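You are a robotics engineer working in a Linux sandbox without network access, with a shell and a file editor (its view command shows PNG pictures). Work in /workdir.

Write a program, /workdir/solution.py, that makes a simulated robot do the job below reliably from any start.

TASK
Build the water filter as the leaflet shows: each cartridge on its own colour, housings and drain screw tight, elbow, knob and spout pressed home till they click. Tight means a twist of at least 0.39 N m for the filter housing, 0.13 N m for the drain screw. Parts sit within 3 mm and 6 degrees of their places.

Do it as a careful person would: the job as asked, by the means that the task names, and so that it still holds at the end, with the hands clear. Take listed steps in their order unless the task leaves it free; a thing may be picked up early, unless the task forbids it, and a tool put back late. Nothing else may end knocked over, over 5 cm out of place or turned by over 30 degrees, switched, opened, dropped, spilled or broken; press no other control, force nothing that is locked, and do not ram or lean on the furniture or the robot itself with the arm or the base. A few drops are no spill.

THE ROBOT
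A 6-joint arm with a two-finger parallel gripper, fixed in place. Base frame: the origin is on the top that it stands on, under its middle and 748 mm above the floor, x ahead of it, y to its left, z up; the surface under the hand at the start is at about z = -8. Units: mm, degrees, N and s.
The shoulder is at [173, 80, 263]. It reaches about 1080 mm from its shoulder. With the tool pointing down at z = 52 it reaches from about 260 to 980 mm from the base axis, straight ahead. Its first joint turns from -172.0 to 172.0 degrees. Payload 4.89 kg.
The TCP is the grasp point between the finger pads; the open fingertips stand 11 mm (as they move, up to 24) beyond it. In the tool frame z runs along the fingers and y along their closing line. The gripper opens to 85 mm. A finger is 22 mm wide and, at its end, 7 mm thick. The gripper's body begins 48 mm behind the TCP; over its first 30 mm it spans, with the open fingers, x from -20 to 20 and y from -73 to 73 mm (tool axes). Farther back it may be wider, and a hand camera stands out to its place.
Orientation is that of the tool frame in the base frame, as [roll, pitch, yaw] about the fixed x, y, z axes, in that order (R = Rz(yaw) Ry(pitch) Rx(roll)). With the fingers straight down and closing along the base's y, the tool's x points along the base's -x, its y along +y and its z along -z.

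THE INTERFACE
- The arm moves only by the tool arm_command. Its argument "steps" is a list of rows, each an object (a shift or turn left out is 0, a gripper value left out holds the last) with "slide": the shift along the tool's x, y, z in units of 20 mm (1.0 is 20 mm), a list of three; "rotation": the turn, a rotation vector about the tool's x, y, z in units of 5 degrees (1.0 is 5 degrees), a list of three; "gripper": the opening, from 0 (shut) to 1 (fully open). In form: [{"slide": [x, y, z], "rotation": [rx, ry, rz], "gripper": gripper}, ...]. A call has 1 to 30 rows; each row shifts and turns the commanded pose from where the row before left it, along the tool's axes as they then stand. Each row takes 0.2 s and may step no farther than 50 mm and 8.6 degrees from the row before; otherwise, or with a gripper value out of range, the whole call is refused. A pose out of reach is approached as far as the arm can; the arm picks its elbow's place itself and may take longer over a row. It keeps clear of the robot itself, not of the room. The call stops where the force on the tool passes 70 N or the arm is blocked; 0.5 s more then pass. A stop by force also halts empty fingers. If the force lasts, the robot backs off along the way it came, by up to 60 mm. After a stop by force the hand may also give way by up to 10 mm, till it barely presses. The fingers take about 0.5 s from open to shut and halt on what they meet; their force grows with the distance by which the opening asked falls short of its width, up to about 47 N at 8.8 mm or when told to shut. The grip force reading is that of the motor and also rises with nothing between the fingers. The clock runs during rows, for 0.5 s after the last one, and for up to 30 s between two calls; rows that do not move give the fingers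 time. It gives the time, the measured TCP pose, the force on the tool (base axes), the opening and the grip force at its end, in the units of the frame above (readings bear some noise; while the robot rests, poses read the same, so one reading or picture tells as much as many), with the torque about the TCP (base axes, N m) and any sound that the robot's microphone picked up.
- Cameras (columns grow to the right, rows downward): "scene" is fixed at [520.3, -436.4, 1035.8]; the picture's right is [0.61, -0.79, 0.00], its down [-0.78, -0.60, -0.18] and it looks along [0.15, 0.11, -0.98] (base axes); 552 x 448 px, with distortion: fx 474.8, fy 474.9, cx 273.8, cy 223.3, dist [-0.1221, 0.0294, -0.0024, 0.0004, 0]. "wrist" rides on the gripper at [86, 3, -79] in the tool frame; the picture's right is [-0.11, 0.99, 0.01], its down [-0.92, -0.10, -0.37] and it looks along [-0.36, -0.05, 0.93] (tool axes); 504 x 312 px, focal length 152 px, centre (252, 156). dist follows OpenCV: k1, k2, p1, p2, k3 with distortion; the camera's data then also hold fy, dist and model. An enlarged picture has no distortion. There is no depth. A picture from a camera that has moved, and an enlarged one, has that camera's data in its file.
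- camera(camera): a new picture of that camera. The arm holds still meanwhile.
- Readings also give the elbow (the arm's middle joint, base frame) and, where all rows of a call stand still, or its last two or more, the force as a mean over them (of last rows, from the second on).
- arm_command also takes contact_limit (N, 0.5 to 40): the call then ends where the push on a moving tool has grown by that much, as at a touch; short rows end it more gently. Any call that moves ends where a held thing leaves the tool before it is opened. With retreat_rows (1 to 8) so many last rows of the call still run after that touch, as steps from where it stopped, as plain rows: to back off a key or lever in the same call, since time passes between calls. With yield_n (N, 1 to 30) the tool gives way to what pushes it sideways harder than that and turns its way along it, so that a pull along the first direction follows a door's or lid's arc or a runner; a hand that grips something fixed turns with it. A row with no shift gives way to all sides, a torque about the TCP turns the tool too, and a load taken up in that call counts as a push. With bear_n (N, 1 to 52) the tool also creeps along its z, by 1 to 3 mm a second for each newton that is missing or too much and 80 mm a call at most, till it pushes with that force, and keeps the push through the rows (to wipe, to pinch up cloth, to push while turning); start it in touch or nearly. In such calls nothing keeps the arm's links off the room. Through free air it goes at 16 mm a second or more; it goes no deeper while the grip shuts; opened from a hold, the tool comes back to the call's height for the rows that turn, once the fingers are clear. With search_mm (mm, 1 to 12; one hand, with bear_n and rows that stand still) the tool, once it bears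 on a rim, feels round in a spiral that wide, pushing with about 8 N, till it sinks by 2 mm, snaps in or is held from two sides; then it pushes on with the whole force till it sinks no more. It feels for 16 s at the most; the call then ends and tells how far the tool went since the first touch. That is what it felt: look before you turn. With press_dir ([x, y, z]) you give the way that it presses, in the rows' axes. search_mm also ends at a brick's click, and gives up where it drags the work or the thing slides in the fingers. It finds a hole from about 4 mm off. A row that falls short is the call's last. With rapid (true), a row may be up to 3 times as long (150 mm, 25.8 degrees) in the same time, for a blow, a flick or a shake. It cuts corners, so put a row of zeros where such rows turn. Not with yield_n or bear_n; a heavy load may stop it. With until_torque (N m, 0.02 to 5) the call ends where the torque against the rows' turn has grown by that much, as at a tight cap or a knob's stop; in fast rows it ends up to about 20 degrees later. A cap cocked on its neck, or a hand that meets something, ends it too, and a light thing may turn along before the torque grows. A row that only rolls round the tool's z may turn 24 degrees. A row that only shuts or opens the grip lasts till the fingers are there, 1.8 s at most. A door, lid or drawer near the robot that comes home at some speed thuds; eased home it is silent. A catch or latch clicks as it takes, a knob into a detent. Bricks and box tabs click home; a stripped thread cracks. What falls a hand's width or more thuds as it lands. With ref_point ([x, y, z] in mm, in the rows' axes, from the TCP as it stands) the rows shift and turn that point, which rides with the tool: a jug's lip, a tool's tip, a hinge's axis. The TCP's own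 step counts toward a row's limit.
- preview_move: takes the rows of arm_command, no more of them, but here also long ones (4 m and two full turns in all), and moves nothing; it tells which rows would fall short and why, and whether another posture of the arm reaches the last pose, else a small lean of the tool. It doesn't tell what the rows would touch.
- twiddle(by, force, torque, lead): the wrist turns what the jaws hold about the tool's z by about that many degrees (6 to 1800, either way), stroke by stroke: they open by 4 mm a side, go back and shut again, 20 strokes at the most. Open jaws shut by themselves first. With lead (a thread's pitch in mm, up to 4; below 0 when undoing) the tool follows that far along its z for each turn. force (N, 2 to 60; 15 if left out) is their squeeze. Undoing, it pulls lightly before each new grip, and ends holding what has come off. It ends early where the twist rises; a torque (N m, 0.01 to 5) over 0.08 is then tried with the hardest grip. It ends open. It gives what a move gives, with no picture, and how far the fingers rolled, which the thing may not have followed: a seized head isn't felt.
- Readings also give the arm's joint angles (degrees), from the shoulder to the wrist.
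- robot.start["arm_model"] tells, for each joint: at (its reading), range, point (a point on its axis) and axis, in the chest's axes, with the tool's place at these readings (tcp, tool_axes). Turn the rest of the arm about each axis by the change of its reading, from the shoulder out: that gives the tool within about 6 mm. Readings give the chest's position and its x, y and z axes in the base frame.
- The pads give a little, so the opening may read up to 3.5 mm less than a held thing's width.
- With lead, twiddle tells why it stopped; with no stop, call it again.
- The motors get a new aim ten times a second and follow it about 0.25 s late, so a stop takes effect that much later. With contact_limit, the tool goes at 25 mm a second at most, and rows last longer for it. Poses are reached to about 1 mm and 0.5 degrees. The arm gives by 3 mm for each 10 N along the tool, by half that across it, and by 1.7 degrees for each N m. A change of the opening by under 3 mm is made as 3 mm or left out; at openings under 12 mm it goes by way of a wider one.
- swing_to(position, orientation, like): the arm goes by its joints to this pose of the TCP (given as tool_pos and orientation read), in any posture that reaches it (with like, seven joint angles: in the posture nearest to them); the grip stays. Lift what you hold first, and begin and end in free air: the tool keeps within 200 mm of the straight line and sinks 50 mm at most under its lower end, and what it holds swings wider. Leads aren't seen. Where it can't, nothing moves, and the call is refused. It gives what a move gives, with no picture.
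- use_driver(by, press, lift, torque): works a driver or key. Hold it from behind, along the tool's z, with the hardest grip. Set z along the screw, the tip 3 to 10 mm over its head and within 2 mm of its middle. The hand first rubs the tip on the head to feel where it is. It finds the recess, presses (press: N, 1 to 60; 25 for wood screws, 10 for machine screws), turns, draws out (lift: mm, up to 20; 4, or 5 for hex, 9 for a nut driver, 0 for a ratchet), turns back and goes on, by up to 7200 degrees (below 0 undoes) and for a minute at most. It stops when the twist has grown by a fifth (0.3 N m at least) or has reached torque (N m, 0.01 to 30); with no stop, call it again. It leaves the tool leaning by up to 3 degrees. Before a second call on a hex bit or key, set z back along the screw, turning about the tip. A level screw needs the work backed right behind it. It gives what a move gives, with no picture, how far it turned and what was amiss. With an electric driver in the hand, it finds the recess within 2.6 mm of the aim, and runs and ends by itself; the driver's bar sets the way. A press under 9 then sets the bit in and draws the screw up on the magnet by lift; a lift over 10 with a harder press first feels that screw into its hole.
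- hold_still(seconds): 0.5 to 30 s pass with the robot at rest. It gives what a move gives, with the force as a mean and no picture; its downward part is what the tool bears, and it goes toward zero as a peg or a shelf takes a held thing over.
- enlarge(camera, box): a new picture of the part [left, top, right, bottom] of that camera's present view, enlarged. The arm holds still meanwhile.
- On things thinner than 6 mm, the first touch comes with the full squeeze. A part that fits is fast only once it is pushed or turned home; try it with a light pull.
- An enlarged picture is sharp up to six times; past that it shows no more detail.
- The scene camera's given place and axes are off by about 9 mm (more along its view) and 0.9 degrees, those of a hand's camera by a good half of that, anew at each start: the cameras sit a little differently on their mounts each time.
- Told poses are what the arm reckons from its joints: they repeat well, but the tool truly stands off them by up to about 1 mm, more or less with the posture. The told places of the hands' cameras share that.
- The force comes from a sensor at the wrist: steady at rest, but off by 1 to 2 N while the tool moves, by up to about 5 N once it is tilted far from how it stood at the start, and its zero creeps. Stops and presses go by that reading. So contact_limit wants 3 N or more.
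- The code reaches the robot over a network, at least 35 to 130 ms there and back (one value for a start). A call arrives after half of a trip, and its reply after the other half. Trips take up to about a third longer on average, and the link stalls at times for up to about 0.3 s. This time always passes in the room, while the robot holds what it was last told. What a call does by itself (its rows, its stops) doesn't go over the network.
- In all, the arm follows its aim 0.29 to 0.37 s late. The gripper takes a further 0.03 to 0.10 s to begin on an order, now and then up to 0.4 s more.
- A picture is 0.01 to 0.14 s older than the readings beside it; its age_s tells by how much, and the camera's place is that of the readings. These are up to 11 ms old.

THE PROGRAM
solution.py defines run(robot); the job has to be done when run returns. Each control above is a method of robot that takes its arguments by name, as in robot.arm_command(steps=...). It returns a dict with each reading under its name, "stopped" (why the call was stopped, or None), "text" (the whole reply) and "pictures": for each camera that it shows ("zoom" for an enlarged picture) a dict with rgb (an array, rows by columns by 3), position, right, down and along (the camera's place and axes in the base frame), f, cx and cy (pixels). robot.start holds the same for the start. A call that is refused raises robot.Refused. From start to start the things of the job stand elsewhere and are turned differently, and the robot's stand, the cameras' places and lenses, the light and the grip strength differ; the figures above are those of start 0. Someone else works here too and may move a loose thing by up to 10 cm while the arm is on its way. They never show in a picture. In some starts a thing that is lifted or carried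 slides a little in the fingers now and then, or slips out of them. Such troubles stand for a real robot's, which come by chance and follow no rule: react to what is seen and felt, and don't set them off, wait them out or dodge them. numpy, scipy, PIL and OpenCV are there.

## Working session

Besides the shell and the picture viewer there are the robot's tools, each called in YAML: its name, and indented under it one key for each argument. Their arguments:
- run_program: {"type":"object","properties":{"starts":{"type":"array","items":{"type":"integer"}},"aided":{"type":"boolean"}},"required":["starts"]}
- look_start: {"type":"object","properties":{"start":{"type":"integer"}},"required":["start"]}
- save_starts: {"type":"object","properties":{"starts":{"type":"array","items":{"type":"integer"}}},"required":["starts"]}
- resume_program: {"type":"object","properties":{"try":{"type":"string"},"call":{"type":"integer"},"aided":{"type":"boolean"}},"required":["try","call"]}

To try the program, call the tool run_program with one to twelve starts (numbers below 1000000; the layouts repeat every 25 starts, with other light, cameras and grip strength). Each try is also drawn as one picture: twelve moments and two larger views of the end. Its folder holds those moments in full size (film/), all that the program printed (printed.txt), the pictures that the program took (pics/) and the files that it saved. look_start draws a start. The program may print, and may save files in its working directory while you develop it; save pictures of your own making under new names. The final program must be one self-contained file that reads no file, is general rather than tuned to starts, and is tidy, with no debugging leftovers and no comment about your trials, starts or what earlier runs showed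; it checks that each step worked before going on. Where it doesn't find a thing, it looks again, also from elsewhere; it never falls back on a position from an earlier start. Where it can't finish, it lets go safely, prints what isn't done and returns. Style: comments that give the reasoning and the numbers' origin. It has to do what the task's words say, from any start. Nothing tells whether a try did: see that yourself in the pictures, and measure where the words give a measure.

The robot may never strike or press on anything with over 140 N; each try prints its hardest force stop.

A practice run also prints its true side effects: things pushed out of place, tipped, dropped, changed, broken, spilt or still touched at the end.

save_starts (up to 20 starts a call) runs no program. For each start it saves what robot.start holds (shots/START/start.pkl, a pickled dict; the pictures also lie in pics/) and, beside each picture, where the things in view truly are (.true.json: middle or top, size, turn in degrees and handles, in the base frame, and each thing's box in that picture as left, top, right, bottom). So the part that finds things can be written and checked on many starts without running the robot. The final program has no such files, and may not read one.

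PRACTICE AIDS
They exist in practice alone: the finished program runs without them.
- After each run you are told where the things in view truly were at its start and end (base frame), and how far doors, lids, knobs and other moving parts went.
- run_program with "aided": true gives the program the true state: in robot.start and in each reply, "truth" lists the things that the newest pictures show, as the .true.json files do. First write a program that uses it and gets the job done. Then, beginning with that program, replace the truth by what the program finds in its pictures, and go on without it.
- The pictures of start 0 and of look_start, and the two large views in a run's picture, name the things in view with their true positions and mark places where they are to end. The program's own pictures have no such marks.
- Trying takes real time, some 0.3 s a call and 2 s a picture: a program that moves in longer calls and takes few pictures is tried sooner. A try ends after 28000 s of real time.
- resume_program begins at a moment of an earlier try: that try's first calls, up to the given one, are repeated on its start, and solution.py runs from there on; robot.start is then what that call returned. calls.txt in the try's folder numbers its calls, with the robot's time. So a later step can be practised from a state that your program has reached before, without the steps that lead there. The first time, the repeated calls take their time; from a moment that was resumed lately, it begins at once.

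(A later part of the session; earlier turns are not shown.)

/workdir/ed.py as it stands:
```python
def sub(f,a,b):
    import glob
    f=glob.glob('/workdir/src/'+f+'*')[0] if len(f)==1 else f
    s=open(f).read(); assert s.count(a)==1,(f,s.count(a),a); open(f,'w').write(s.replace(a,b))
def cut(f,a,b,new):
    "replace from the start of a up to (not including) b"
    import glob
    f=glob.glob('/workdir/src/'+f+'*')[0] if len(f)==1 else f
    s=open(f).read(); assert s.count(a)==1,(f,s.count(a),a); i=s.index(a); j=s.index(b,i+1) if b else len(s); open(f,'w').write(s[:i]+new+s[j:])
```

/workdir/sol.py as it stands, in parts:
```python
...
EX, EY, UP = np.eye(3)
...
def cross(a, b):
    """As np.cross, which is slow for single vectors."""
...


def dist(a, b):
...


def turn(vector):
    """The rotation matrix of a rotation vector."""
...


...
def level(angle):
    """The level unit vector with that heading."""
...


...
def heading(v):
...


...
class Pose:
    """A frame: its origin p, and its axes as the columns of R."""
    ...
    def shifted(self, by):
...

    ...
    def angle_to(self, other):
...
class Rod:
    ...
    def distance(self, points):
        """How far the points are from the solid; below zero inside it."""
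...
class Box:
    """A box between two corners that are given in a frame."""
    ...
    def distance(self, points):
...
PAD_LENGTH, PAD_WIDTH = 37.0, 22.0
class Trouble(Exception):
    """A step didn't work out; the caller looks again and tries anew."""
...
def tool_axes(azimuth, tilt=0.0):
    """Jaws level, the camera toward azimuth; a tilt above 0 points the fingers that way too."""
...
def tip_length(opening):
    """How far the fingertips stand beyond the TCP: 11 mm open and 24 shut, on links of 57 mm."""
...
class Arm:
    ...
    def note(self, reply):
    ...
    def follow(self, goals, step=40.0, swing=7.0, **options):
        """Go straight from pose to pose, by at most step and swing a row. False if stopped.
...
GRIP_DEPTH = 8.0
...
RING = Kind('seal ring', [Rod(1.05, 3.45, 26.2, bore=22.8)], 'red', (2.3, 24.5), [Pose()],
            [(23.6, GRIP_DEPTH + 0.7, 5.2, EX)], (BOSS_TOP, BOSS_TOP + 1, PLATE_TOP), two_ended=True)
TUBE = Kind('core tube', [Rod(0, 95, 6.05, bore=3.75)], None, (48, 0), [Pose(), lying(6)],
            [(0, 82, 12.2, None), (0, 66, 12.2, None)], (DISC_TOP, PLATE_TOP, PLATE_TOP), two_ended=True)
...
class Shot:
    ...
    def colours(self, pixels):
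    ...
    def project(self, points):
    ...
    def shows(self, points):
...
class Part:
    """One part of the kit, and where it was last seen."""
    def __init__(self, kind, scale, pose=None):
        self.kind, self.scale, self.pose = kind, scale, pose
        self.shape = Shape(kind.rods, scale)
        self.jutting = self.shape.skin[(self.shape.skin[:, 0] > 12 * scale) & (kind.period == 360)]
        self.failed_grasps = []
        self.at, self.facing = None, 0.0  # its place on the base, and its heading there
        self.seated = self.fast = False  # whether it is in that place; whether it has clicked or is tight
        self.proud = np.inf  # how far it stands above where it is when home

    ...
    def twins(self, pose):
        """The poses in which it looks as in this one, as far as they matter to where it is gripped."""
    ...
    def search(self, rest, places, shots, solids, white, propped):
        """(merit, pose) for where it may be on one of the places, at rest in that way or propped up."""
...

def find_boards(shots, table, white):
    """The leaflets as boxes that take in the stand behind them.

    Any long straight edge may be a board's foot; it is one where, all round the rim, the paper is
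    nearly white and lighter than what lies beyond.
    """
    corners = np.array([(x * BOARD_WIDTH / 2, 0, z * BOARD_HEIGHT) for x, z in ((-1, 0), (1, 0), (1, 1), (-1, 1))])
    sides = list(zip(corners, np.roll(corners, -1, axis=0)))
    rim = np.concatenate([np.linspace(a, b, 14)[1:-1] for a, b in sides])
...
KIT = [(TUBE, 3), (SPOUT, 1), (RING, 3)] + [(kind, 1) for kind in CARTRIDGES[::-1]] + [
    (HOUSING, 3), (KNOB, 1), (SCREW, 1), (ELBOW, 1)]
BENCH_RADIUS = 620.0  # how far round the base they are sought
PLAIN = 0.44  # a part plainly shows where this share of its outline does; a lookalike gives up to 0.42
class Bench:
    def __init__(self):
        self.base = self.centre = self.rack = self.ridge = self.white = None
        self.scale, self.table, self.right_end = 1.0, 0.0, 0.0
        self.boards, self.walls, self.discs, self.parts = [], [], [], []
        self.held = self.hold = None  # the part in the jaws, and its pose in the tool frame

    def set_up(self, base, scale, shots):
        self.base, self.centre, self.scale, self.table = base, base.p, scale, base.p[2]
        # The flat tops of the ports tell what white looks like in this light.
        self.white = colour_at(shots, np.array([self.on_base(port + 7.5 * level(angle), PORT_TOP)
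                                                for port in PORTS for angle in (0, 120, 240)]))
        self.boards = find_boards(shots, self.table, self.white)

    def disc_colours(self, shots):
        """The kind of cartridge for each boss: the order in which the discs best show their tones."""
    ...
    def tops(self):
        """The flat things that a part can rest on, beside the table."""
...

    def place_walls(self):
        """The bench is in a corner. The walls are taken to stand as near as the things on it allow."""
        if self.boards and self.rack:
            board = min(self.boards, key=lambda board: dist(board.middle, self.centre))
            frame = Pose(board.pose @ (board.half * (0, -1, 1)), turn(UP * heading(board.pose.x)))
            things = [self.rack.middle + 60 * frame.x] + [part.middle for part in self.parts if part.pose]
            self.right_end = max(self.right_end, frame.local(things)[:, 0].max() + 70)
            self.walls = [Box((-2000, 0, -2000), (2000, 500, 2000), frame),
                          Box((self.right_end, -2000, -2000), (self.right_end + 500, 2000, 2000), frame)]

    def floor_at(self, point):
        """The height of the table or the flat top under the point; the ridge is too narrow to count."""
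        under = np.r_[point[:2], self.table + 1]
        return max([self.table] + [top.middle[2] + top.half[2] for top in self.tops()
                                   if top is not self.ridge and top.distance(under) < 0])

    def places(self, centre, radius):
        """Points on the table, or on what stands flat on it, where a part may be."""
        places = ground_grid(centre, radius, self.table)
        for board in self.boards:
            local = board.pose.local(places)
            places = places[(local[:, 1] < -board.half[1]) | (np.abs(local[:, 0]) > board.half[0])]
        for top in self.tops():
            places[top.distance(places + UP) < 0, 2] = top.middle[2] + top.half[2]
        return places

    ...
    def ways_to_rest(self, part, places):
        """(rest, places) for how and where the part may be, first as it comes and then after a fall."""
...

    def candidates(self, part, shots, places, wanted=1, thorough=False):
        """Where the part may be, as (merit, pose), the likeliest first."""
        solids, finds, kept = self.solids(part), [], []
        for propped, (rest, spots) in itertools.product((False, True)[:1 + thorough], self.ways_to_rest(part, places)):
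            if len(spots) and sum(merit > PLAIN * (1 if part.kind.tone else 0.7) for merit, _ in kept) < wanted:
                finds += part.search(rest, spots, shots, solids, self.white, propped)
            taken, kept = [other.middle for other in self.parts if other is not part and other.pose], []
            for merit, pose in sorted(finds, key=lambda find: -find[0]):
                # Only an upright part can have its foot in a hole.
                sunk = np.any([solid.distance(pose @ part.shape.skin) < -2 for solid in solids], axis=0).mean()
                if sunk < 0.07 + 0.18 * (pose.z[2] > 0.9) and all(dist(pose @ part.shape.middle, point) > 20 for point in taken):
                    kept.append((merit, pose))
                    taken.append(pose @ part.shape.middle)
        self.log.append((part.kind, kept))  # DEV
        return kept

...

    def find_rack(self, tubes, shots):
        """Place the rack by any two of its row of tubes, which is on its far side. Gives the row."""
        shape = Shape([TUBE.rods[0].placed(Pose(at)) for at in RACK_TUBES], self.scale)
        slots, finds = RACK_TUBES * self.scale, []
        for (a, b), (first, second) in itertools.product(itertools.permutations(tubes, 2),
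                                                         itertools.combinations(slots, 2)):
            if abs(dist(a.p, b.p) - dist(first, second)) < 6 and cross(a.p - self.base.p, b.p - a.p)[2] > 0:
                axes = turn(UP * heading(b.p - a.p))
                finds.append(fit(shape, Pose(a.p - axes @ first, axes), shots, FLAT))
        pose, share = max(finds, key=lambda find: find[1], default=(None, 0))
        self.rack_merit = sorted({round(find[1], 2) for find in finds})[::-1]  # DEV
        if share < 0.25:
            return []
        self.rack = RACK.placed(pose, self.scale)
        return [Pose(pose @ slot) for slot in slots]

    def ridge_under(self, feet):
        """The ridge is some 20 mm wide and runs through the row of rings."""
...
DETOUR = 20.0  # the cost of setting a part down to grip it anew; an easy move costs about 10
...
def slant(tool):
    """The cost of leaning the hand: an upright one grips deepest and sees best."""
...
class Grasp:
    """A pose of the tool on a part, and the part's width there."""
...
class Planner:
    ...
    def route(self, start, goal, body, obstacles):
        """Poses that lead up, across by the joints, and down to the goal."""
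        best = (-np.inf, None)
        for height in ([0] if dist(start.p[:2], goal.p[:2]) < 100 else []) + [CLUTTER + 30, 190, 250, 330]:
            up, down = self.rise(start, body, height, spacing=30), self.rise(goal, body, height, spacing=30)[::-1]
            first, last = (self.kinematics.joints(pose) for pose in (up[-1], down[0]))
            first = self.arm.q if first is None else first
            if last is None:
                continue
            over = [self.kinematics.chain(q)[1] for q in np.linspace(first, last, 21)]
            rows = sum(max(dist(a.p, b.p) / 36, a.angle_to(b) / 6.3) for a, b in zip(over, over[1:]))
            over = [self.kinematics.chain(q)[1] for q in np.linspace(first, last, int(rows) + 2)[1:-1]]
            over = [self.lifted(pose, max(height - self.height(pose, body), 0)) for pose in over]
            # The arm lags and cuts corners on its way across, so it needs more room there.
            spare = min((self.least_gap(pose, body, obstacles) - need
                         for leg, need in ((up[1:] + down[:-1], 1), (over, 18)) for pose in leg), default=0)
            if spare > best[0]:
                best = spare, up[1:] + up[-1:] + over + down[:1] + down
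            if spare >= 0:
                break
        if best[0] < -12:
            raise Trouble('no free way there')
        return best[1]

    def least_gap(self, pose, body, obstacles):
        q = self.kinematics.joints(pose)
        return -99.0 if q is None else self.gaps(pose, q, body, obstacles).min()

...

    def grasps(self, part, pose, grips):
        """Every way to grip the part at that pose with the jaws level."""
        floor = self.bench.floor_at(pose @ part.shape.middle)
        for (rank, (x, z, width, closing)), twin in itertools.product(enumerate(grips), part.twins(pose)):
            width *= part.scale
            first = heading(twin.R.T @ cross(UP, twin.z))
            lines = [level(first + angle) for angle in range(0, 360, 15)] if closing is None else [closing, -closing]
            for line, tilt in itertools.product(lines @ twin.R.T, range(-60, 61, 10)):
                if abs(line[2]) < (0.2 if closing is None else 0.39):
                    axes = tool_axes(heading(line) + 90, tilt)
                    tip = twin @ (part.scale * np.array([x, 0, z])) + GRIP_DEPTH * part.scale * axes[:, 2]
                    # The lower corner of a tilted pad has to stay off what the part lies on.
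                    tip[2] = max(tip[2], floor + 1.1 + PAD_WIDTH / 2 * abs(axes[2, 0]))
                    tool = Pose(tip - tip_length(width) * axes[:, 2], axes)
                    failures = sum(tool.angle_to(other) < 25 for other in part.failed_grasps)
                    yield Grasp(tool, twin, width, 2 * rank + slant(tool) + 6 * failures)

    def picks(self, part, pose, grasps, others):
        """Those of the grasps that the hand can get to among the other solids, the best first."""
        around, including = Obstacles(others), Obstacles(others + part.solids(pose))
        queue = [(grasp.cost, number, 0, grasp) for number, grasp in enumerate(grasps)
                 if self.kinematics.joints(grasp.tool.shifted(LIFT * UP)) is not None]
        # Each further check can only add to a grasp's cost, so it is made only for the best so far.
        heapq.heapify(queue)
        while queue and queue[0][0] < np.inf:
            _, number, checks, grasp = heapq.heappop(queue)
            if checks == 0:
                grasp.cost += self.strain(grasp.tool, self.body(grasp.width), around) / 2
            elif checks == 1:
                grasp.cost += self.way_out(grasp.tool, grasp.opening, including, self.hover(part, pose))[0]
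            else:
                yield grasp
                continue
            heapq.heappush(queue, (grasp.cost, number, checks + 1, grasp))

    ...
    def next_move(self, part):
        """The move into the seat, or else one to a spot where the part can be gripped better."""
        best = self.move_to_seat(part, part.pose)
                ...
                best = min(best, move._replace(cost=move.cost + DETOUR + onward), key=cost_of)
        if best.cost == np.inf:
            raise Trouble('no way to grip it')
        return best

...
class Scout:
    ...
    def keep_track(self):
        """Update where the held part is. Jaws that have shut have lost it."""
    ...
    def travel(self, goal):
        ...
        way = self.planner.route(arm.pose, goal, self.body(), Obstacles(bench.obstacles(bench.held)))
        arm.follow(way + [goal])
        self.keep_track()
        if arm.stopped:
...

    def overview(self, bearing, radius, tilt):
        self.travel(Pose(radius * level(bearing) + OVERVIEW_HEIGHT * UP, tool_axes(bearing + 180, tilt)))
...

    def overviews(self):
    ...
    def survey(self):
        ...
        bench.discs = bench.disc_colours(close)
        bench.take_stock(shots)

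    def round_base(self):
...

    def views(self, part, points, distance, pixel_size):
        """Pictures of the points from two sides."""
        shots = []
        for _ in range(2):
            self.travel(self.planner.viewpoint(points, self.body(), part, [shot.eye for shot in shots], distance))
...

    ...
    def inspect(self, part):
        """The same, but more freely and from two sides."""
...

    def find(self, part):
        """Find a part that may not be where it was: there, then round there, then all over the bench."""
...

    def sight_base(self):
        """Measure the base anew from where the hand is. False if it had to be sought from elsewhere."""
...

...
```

```bash
cd /workdir; for s in 018_start0 020_start206 020_start208 020_start209; do echo == $s; awk '/PART 12 /{p=1} p' runs/$s/printed.txt | grep "PART\|down\|searched\|proud\|turned.*stopped\|sits\|press.*snap\|stroke" | grep -v "STOP" | cut -c1-100 | sed 's/stopped in row.*//; s/yaw 0.0//; s/\(turned [0-9]*\).*/\1/; s/\(press [0-9A-Za-z]*\) \[[^]]*\]/\1/' | awk '{$1="";$2="";print}' | uniq | tr -s ' ' | tr '\n' '|' | sed 's/| PART/\n/g'; echo; done
```

```text
== 018_start0
 PART 12 drain screw -38.0| down [ 0.3 0.6 -1.1] [0.5 0.3 1. ]| sits [-0.1 0.6 -1.1] lean 0.4| stroke 50| turned 1824| sits [-0.2 0.2 -8. ] lean 0.6
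 13 elbow -100.0| down [-0.1 0.3 -1. ] [ 3. -0.3 -0.2]| sits [ 0.3 -0.4 -1.6] lean 0.4 yaw -0.1| press 40 [-1.2 3. 38.3] snap| sits [ 0. -0.2 -2.9] lean 0.1 yaw -0.3
 14 knob 38.0| down [0.5 0.3 5.7] [1.1 0.5 0. ]| searched [ 1.2 0.5 -2.4] [-1.3 -0.9 1.4]| sits [-0.1 1.1 -2.4] lean 0.6| press 52 [-0.5 0.7 48.7] snap| sits [ 0.1 0.5 -2.7] lean 0.4
 15 spout 100.0| down [ 0.6 -0.3 -0.5] [0. 1.1 2.5]| sits [-23. 24. 1.2] lean 1.9 yaw 86.3| sits [-24.6 26.1 -1.5] lean 3.1 yaw 89.7| down [-0.7 -0.4 -0.6] [0.6 0.9 1.9]| sits [ 0.9 -0. -3. ] lean 0.5 yaw 0.8| press 52 [ 4.4 1.3 50.6] snap| sits [ 0.4 -0.2 -3.6] lean 0.2 yaw -0.6|
== 020_start206
 PART 12 drain screw -38.0| down [-0.5 -0.2 0.3] [ 0.9 -0.4 -1.8]| sits [-0.1 -0.1 -0.2] lean 0.2| proud 8.1| stroke 45| turned 1808| sits [0.2 0. 0.7] lean 0.3| proud 0.7
 13 elbow -100.0| sits [-81.5 229.6 -46.5] lean 89.8 yaw -114.1| down [ 0.2 -0. 7.9] [ 1.3 0. -1.2]| searched [ 0.4 0.2 -0.8] [0.5 0.6 2.1]| sits [-4.9 6. -1.5] lean 0.3 yaw 70.5| sits [-4.1 7.1 -0.4] lean 1.0 yaw 71.2| down [-0.3 0.8 8.5] [0.3 0.4 0.1]| searched [-0.5 1. -0.1] [ 0.8 0. -0.1]| sits [-0. -0.4 -0.8] lean 0.3 yaw -0.0| proud 1.5| press 52 [-3.9 2.6 52.5] snap| sits [ 0.1 -0.3 -0.1] lean 0.3 yaw -0.2| proud -0.1
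 14 knob 38.0| down [-0.1 0.5 -2.2] [0.3 4. 0.2]| sits [-0.1 0.2 -2.4] lean 0.2| proud -0.0| press 52 [-0.7 3.1 49.5] snap| sits [0.6 0.2 0.1] lean 0.3| proud 0.1
 15 spout 100.0| down [-0.3 -0.3 9.1] [ 1.1 0.3 -1.2]| searched [ 0.1 -0. -0.4] [1.4 0.6 0.4]| sits [ 0.4 -0.4 0.3] lean 0.9 yaw -0.2| proud 2.7| press 10 [ 4.4 14.1 8.8] snap| sits [ 0.2 -0.1 -5.7] lean 1.0 yaw -3.3| proud -5.7|
== 020_start208
 PART 12 drain screw -38.0| down [ 0.2 -0. 1.5] [-0.7 -0.7 0.2]| sits [-0.3 -0.3 1.4] lean 0.6| proud 8.8| stroke 40| turned 2233| sits [ 0.5 -0.4 -0.6] lean 0.8| proud -0.6
 13 elbow -100.0| down [ 0.2 -0.3 -0.4] [ 0. -1.8 1.6]| sits [-9.6 -4. -0.5] lean 0.3 yaw -136.3| sits [-9.9 -3.3 -0.7] lean 0.6 yaw -137.0| down [ 0.1 0.3 -0.5] [ 0.3 -1.4 0.7]| sits [-2.2 -4.2 -1.2] lean 0.1 yaw -52.8| sits [-1.4 -5. -0.6] lean 0.2 yaw -53.4| sits [-2.7 -5.1 -1.6] lean 0.5 yaw -63.2| sits [-2.8 -5.6 -0.1] lean 0.6 yaw -64.1| down [-0.7 0.3 -0.6] [ 0.2 -1.9 0.7]| sits [-0. -0.1 -0.8] lean 0.4 yaw 1.9| proud 1.3| press 52 [-2.8 0.6 49.7] snap| sits [ 0.3 -0. -0.1] lean 0.1 yaw 2.3| proud -0.1
 14 knob 38.0| down [0.2 0.6 7.2] [-0.4 -1.7 -0.2]| searched [-0.2 0.3 -1.9] [-0.5 -1.3 3. ]| sits [ 0.1 0. -2.8] lean 0.4| proud -0.7| press 10 [-0.5 -0.9 10. ] snap| sits [-0.1 -0.3 -0.6] lean 0.4| proud -0.6
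 15 spout 100.0| sits [ 97.3 -398.7 -94. ] lean 90.3 yaw -14.1|
== 020_start209
 PART 12 drain screw -38.0| down [0.2 0.1 0.6] [ 1. -0.5 -0.3]| sits [-0.8 -0.7 0.4] lean 0.2| proud 8.1| stroke 45| turned 1995| sits [-0.1 -0. 0.4] lean 0.5| proud 0.4
 13 elbow -100.0| sits [-171.9 224.7 -42.5] lean 89.1 yaw -3.5| down [-0.6 0.5 8.2] [ 1.6 -0.6 -1.1]| searched [-0.6 1.4 -0.5] [ 1.2 -0.4 2. ]| sits [-5.7 5.6 -0.7] lean 0.5 yaw 92.3| sits [-5.2 5.2 -0.7] lean 0.1 yaw 90.6| down [-0.6 -0. -0.8] [1.5 0. 0.8]| sits [ 0.1 0.3 -0.9] lean 0.1 yaw -0.3| proud 1.2| press 25 [-1. 3.5 24.9] snap| sits [ 0.2 -0.5 -0.1] lean 0.3 yaw -0.6| proud -0.1
 14 knob 38.0| down [ 0.6 0. -1.2] [ 0.5 -0.5 1.5]| sits [ 0.2 0.7 -1.1] lean 0.2| proud 1.1| press 25 [-0.1 1.8 23.2] snap| sits [ 0. 0.6 -0.4] lean 0.1| proud -0.4
 15 spout 100.0| down [ 0.3 0.1 -0.5] [ 0.8 -0.4 0.1]| sits [0.4 0.4 1.1] lean 0.9 yaw 0.5| proud 3.3| press 10 [ 2.6 -0.2 8.3] snap| sits [0.2 0.6 0.9] lean 0.5 yaw -1.4| proud 0.9|
```

```bash
cd /workdir; export OMP_NUM_THREADS=1 OPENBLAS_NUM_THREADS=1; python3 - <<'E'
from ed import *
# --- walls
sub('e','''def find_boards(''','''def find_table_end(shots, frame):
    """A frame on the table's end, x outward, where the wood meets the bluish edging; None if that doesn't show."""
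    x, y = np.meshgrid(np.arange(200, 800, 2.0), np.arange(-400, 400, 8.0))
    best = (0.4, None)
    for yaw in np.arange(-12, 12.1, 0.5):
        turned, total, count = frame.turned(turn(UP * yaw)), 0.0, 20
        points = turned @ np.dstack([x, y, 0 * x])
        for shot in shots:
            blue = np.log(shot.colours(shot.project(points)) + 8) @ (-1, 0, 1)
            seen = shot.shows(points)
            seen = seen[:, 3:] & seen[:, :-3]
            total = total + np.sum(seen * np.clip(2 * (blue[:, 3:] - blue[:, :-3]), -1, 1), axis=0)
            count = count + seen.sum(axis=0)
        if np.max(total / count) > best[0]:
            best = np.max(total / count), turned.shifted((x[0, np.argmax(total / count)] + 3) * turned.x)
    return best[1]


def find_boards(''')
sub('f',"self.scale, self.table, self.right_end = 1.0, 0.0, 0.0","self.scale, self.table = 1.0, 0.0")
sub('f',"""        self.boards = find_boards(shots, self.table, self.white)
""","""        self.boards = find_boards(shots, self.table, self.white)
        self.place_walls(shots)
""")
cut('f',"    def place_walls(self):","    def floor_at",'''    def place_walls(self, shots):
        """The bench is in a corner: one wall is behind the leaflets, the other beyond its right end."""
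        if self.boards:
            board = min(self.boards, key=lambda board: dist(board.middle, self.centre))
            frame = Pose(self.centre, turn(UP * heading(board.pose.x)))
            end = find_table_end(shots, frame)
            # In pictures of the room they stand at least 90 mm behind the leaflet and 30 beyond the edging.
            self.walls = [Box((-2000, 50, -2000), (2000, 500, 2000),
                              Pose(board.pose @ (board.half * (0, -1, 1)), (end or frame).R))]
            self.walls += [Box((28, -2000, -2000), (500, 2000, 2000), end)] if end else []

''')
sub('f',"""        for top in self.tops():
            places[top""","""        for wall in self.walls:
            places = places[wall.distance(places) > 0]
        for top in self.tops():
            places[top""")
cut('f',"    def candidates(self","    def find_rack",'''    def can_be(self, part, pose, solids):
        """Whether there is room for the part at that pose. Only an upright one can have its foot in a hole."""
        sunk = np.any([solid.distance(pose @ part.shape.skin) < -2 for solid in solids], axis=0).mean()
        return sunk < 0.07 + 0.18 * (pose.z[2] > 0.9) and all(
            dist(pose @ part.shape.middle, other.middle) > 20 for other in self.parts
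            if other is not part and other.pose and not other.seated)

    def candidates(self, part, shots, places, thorough=False):
        """(merit, pose) for where the part may be: where it plainly shows as that is found, then the rest."""
        solids, finds = self.solids(part), []

        def best_finds(least):
            while finds and max(merit for merit, _ in finds) > least:
                merit, pose = max(finds, key=lambda find: find[0])
                finds[:] = [find for find in finds if dist(find[1] @ part.shape.middle, pose @ part.shape.middle) > 20]
                note('  candidate', part.kind.name, '%.2f' % merit, pose @ part.shape.middle, pose.z[2])  # DEV
                yield merit, pose

        for propped, (rest, spots) in itertools.product((False, True)[:1 + thorough], self.ways_to_rest(part, places)):
            if len(spots):
                finds += [find for find in part.search(rest, spots, shots, solids, self.white, propped)
                          if self.can_be(part, find[1], solids)]
                yield from best_finds(PLAIN if part.kind.tone else 0.8 * PLAIN)
        yield from best_finds(0.22)

    def take_stock(self, shots):
        """Find the kit's parts round the base. Gives those that didn't show plainly."""
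        doubtful = []
        for kind, count in KIT:
            finds = self.candidates(Part(kind, self.scale), shots, self.places(self.base.p, BENCH_RADIUS))
            finds = list(itertools.islice(finds, count))
            if kind is TUBE:
                finds = [(1, pose) for pose in self.find_rack([pose for _, pose in finds], shots)] or finds
            for merit, pose in finds + [(0, None)] * (count - len(finds)):
                self.parts.append(Part(kind, self.scale, pose))
                doubtful += self.parts[-1:] * int(merit < PLAIN)
            if kind is RING and len(finds) > 1:
                self.ridge = self.ridge_under([pose.p for _, pose in finds])
        return doubtful

''')
sub('h',"""        bench.take_stock(shots)
""","""        for part in bench.take_stock(shots):
            if not (part.pose and self.inspect(part)):
                self.search(part, shots, bench.places(bench.centre, BENCH_RADIUS))
""")
cut('h',"    def find(self, part):","    def sight_base",'''    def search(self, part, shots, places):
        """Take a close look at where these pictures suggest that the part is. False if it isn't there."""
        part.pose = None
        for _, part.pose in itertools.islice(self.bench.candidates(part, shots, places, thorough=True), 4):
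            if self.inspect(part):
                return True
        part.pose = None
        return False

    def find(self, part):
        """Find a part that may not be where it was: there, then round there, then all over the bench."""
        bench = self.bench
        if part.pose:
            places = bench.places(part.middle, 170)
            if self.inspect(part) or self.search(part, self.views(part, places, 330, 1.1, 3), places):
                return
        if not self.search(part, self.overviews(), bench.places(bench.centre, BENCH_RADIUS)):
            raise Trouble('it is nowhere to be seen')

''')
sub('h','''distance, pixel_size):
        """Pictures of the points from two sides."""
        shots = []
        for _ in range(2):''','''distance, pixel_size, count=2):
        """Pictures of the points from several sides."""
        shots = []
        for _ in range(count):''')
# --- tight stretches are taken slowly
cut('g',"            spare = min((self.least_gap","    def least_gap",'''            way = [(pose, self.least_gap(pose, body, obstacles) - need)
                   for leg, need in ((up[1:] + up[1:][-1:], 1), (over, 18), (down[:1] + down, 1)) for pose in leg]
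            least = min(spare for _, spare in way)
            if least > best[0]:
                best = least, [(pose, spare < 0) for pose, spare in way + way[-1:]]
            if least >= 0:
                break
        if best[0] < -17:
            raise Trouble('no free way there')
        return best[1]

''')
sub('g','"""Poses that lead up, across by the joints, and down to the goal."""','"""Poses that lead up, across by the joints, and down to the goal, and whether each is tight."""')
cut('h',"        arm.follow(way + [goal])\n","    def overview(",'''        # A tight stretch is taken slowly, ready to stop at a touch.
        for tight, stretch in itertools.groupby(way, key=lambda step: step[1]):
            arm.follow([pose for pose, _ in stretch], **({'contact_limit': 12} if tight else {}))
            note('  tight', arm.pose.p) if tight else 0  # DEV
            self.keep_track()
            if arm.stopped:
                raise (Trouble if 'left the tool' in arm.stopped else Blocked)(arm.stopped)

''')
# --- skewed grips
cut('g',"    def grasps(self","    def picks(",'''    def grasps(self, part, pose, grips):
        """Every way to grip the part at that pose with the jaws level."""
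        for (rank, (x, z, width, closing)), twin, skew in itertools.product(enumerate(grips), part.twins(pose), part.skews):
            width, point = width * part.scale, twin @ (part.scale * np.array([x, 0, z]))
            twin, floor = twin.turned(turn(UP * skew), point), self.bench.floor_at(point)
            first = heading(twin.R.T @ cross(UP, twin.z))
            lines = [level(first + angle) for angle in range(0, 360, 15)] if closing is None else [closing, -closing]
            for line, tilt in itertools.product(lines @ twin.R.T, range(-60, 61, 10)):
                if abs(line[2]) < (0.2 if closing is None else 0.39):
                    axes = tool_axes(heading(line) + 90, tilt)
                    tip = point + GRIP_DEPTH * part.scale * axes[:, 2]
                    # The lower corner of a tilted pad has to stay off what the part lies on.
                    tip[2] = max(tip[2], floor + 1.1 + PAD_WIDTH / 2 * abs(axes[2, 0]))
                    tool = Pose(tip - tip_length(width) * axes[:, 2], axes)
                    failures = sum(tool.angle_to(other) < 25 for other in part.failed_grasps)
                    yield Grasp(tool, twin, width, 2 * rank + slant(tool) + 6 * failures + abs(skew))

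''')
sub('e',"        self.failed_grasps = []\n","        self.failed_grasps = []\n        self.skews = [0]  # by how much the shutting jaws may turn it\n")
sub('g',"""        if best.cost == np.inf:
            raise Trouble('no way to grip it')
""","""        if best.cost > 8 * DETOUR and len(part.skews) == 1:
            part.skews = [0, -15, 15, -30, 30]
            return self.next_move(part)
        if best.cost == np.inf:
            raise Trouble('no way to grip it')
""")
E
cat exp/t7.py; cat exp/t8.py | head -30
```

```text
import sys,time; sys.path+=['.','exp']
from data import *
import types
np.set_printoptions(precision=0,suppress=True)
import sol; sol.note=lambda *a:0
def setup(st):
    b=pickle.load(open('tmp/bench%s.pkl'%st,'rb')); start=pickle.load(open('shots/%d/start.pkl'%(st%25),'rb'))
    for p in b.parts: p.kind=[k for k,_ in KIT if k.name==p.kind.name][0]
    f=Fitter(types.SimpleNamespace(start=start)); f.bench=f.planner.bench=b
    b.discs=[CARTRIDGES[int(at[0]/76)+1] for at in BOSSES]; b.centre=b.base.p; b.held=None; b.walls=[]; b.place_walls()
    return f
desc=lambda t:'%.0f/%.0f'%(wrap(heading(t.y)+90-heading(t.p)-180),np.degrees(np.arcsin(t.x[2])))
def dry(f):
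    b=f.bench; out=[]; t0=time.time(); T=[t0]
    def transfer(part,m):
        g,goal=m.grasp,m.goal; line='|%s %s>%s c%.0f/%.0f'%(part.kind.name.split()[-1][:4],desc(g.tool),desc(goal@g.hold.inverse()),g.cost,m.cost)
        try: f.planner.route(g.tool.shifted(20*UP),goal.shifted((20+part.scale*(part.kind.entry-part.kind.rest))*UP)@g.hold.inverse(),f.planner.body(g.width,g.hold@part.shape.skin),Obstacles(b.obstacles(part)))
        except Trouble: line+=' NOROUTE'
        part.pose=goal
        if not f.over_seat(part,goal): line+=' (table)'
        if time.time()-T[0]>4: line+=' %.0fs'%(time.time()-T[0])
        T[0]=time.time()
        if m.cost>25 or line.count(' ')>2 or part.kind in (ELBOW,): out.append(line)
    def locate(part):
        part.seated=part.fast=part.at is not None and f.sits(part); part.proud=0
        if part.seated: part.pose=b.seat(part,part.kind.home)
    def recover(part,t): raise SystemExit(part.kind.name+' FAIL '+str(t))
    f.transfer,f.locate,f.recover=transfer,locate,recover
    try: out.append(str(f.build()))
    except SystemExit as e: out.append(str(e))
    return ' '.join(out)+' total %.0fs'%(time.time()-t0)
def one(st): return '%d: '%st+dry(setup(st))
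if __name__=='__main__':
    from multiprocessing import Pool
    from t2 import STARTS
    for l in Pool(2).imap(one,[int(a) for a in sys.argv[1:]] or STARTS): print(l,flush=True)
from t7 import *
np.set_printoptions(precision=1,suppress=True)
def why(f,tool,opening,solids):
    q=f.planner.kinematics.joints(tool)
    if q is None: return (-999,'unreach')
    B=f.planner.body(opening); S=np.r_[carried(tool,B),f.planner.kinematics.bulk(q)[0]+(0,0,0,10)]
    D=np.array([s.distance(S[:,:3])-S[:,3] for s in solids]); i,j=np.unravel_index(D.argmin(),D.shape)
    return round(D.min(),1),type(solids[i]).__name__,str(f.bench.base.local(solids[i].middle)),str(B[j]) if j<len(B) else 'arm'
if __name__=='__main__':
  f=setup(202); b=f.bench; parts=f.steps()
  for p in parts[:14]: p.pose=b.seat(p,p.kind.home)
  p=parts[14]; print('knob',b.base.local(p.middle),b.base.R.T@p.pose.z,b.scale,[round(t.distance(p.pose@p.shape.skin).min(),1) for t in b.tops()])
  for r in sorted([(why(f,g.tool,g.opening,b.obstacles()),desc(g.tool),round(g.width)) for g in f.planner.grasps(p,p.pose,p.kind.grips)],reverse=True)[:8:2]: print(r)
  f=setup(203); b=f.bench; parts=f.steps()
  for p in parts[:13]: p.pose=b.seat(p,p.kind.home)
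  p=parts[13]; G=b.seat(p,29.6)@(24.5*b.scale*UP); print('elbow',G,b.scale,[b.base.local(x.pose@(x.half*(0,-1,-1))) for x in b.boards])
  for tilt in (-40,-30,30,40,50):
    print(tilt,sorted([(why(f,Pose(G-tool_axes(az,tilt)[:,2]*18,tool_axes(az,tilt)),43,b.obstacles(p)),round(wrap(az-heading(b.base.x)))) for az in range(0,360,10)],reverse=True)[:2])
```

```bash
cd /workdir && ls && wc -l src/*.py && cat build.py ed.py
```

```text
build.py
ed.py
exp
last.sh
montage.py
pics
runs
shots
sol.py
solution.py
src
start0
tmp
   252 src/a_geometry.py
   200 src/b_arm.py
    96 src/c_parts.py
   377 src/d_vision.py
   201 src/e_search.py
   185 src/f_bench.py
   306 src/g_plan.py
   196 src/h_scout.py
   388 src/i_job.py
  2201 total
import sys,glob
src=''.join(open(f).read() for f in sorted(glob.glob('/workdir/src/*.py')))
for f in sys.argv[1:]: src+='\n'+(open(f).read() if f.endswith('.py') else f)+'\n'
open('/workdir/solution.py','w').write(src.rstrip()+'\n')
open('/workdir/sol.py','w').write(''.join(open(f).read() for f in sorted(glob.glob('/workdir/src/*.py'))))
compile(src,'solution.py','exec')
def sub(f,a,b):
    import glob
    f=glob.glob('/workdir/src/'+f+'*')[0] if len(f)==1 else f
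    s=open(f).read(); assert s.count(a)==1,(f,s.count(a),a); open(f,'w').write(s.replace(a,b))
def cut(f,a,b,new):
    "replace from the start of a up to (not including) b"
    import glob
    f=glob.glob('/workdir/src/'+f+'*')[0] if len(f)==1 else f
    s=open(f).read(); assert s.count(a)==1,(f,s.count(a),a); i=s.index(a); j=s.index(b,i+1) if b else len(s); open(f,'w').write(s[:i]+new+s[j:])
```

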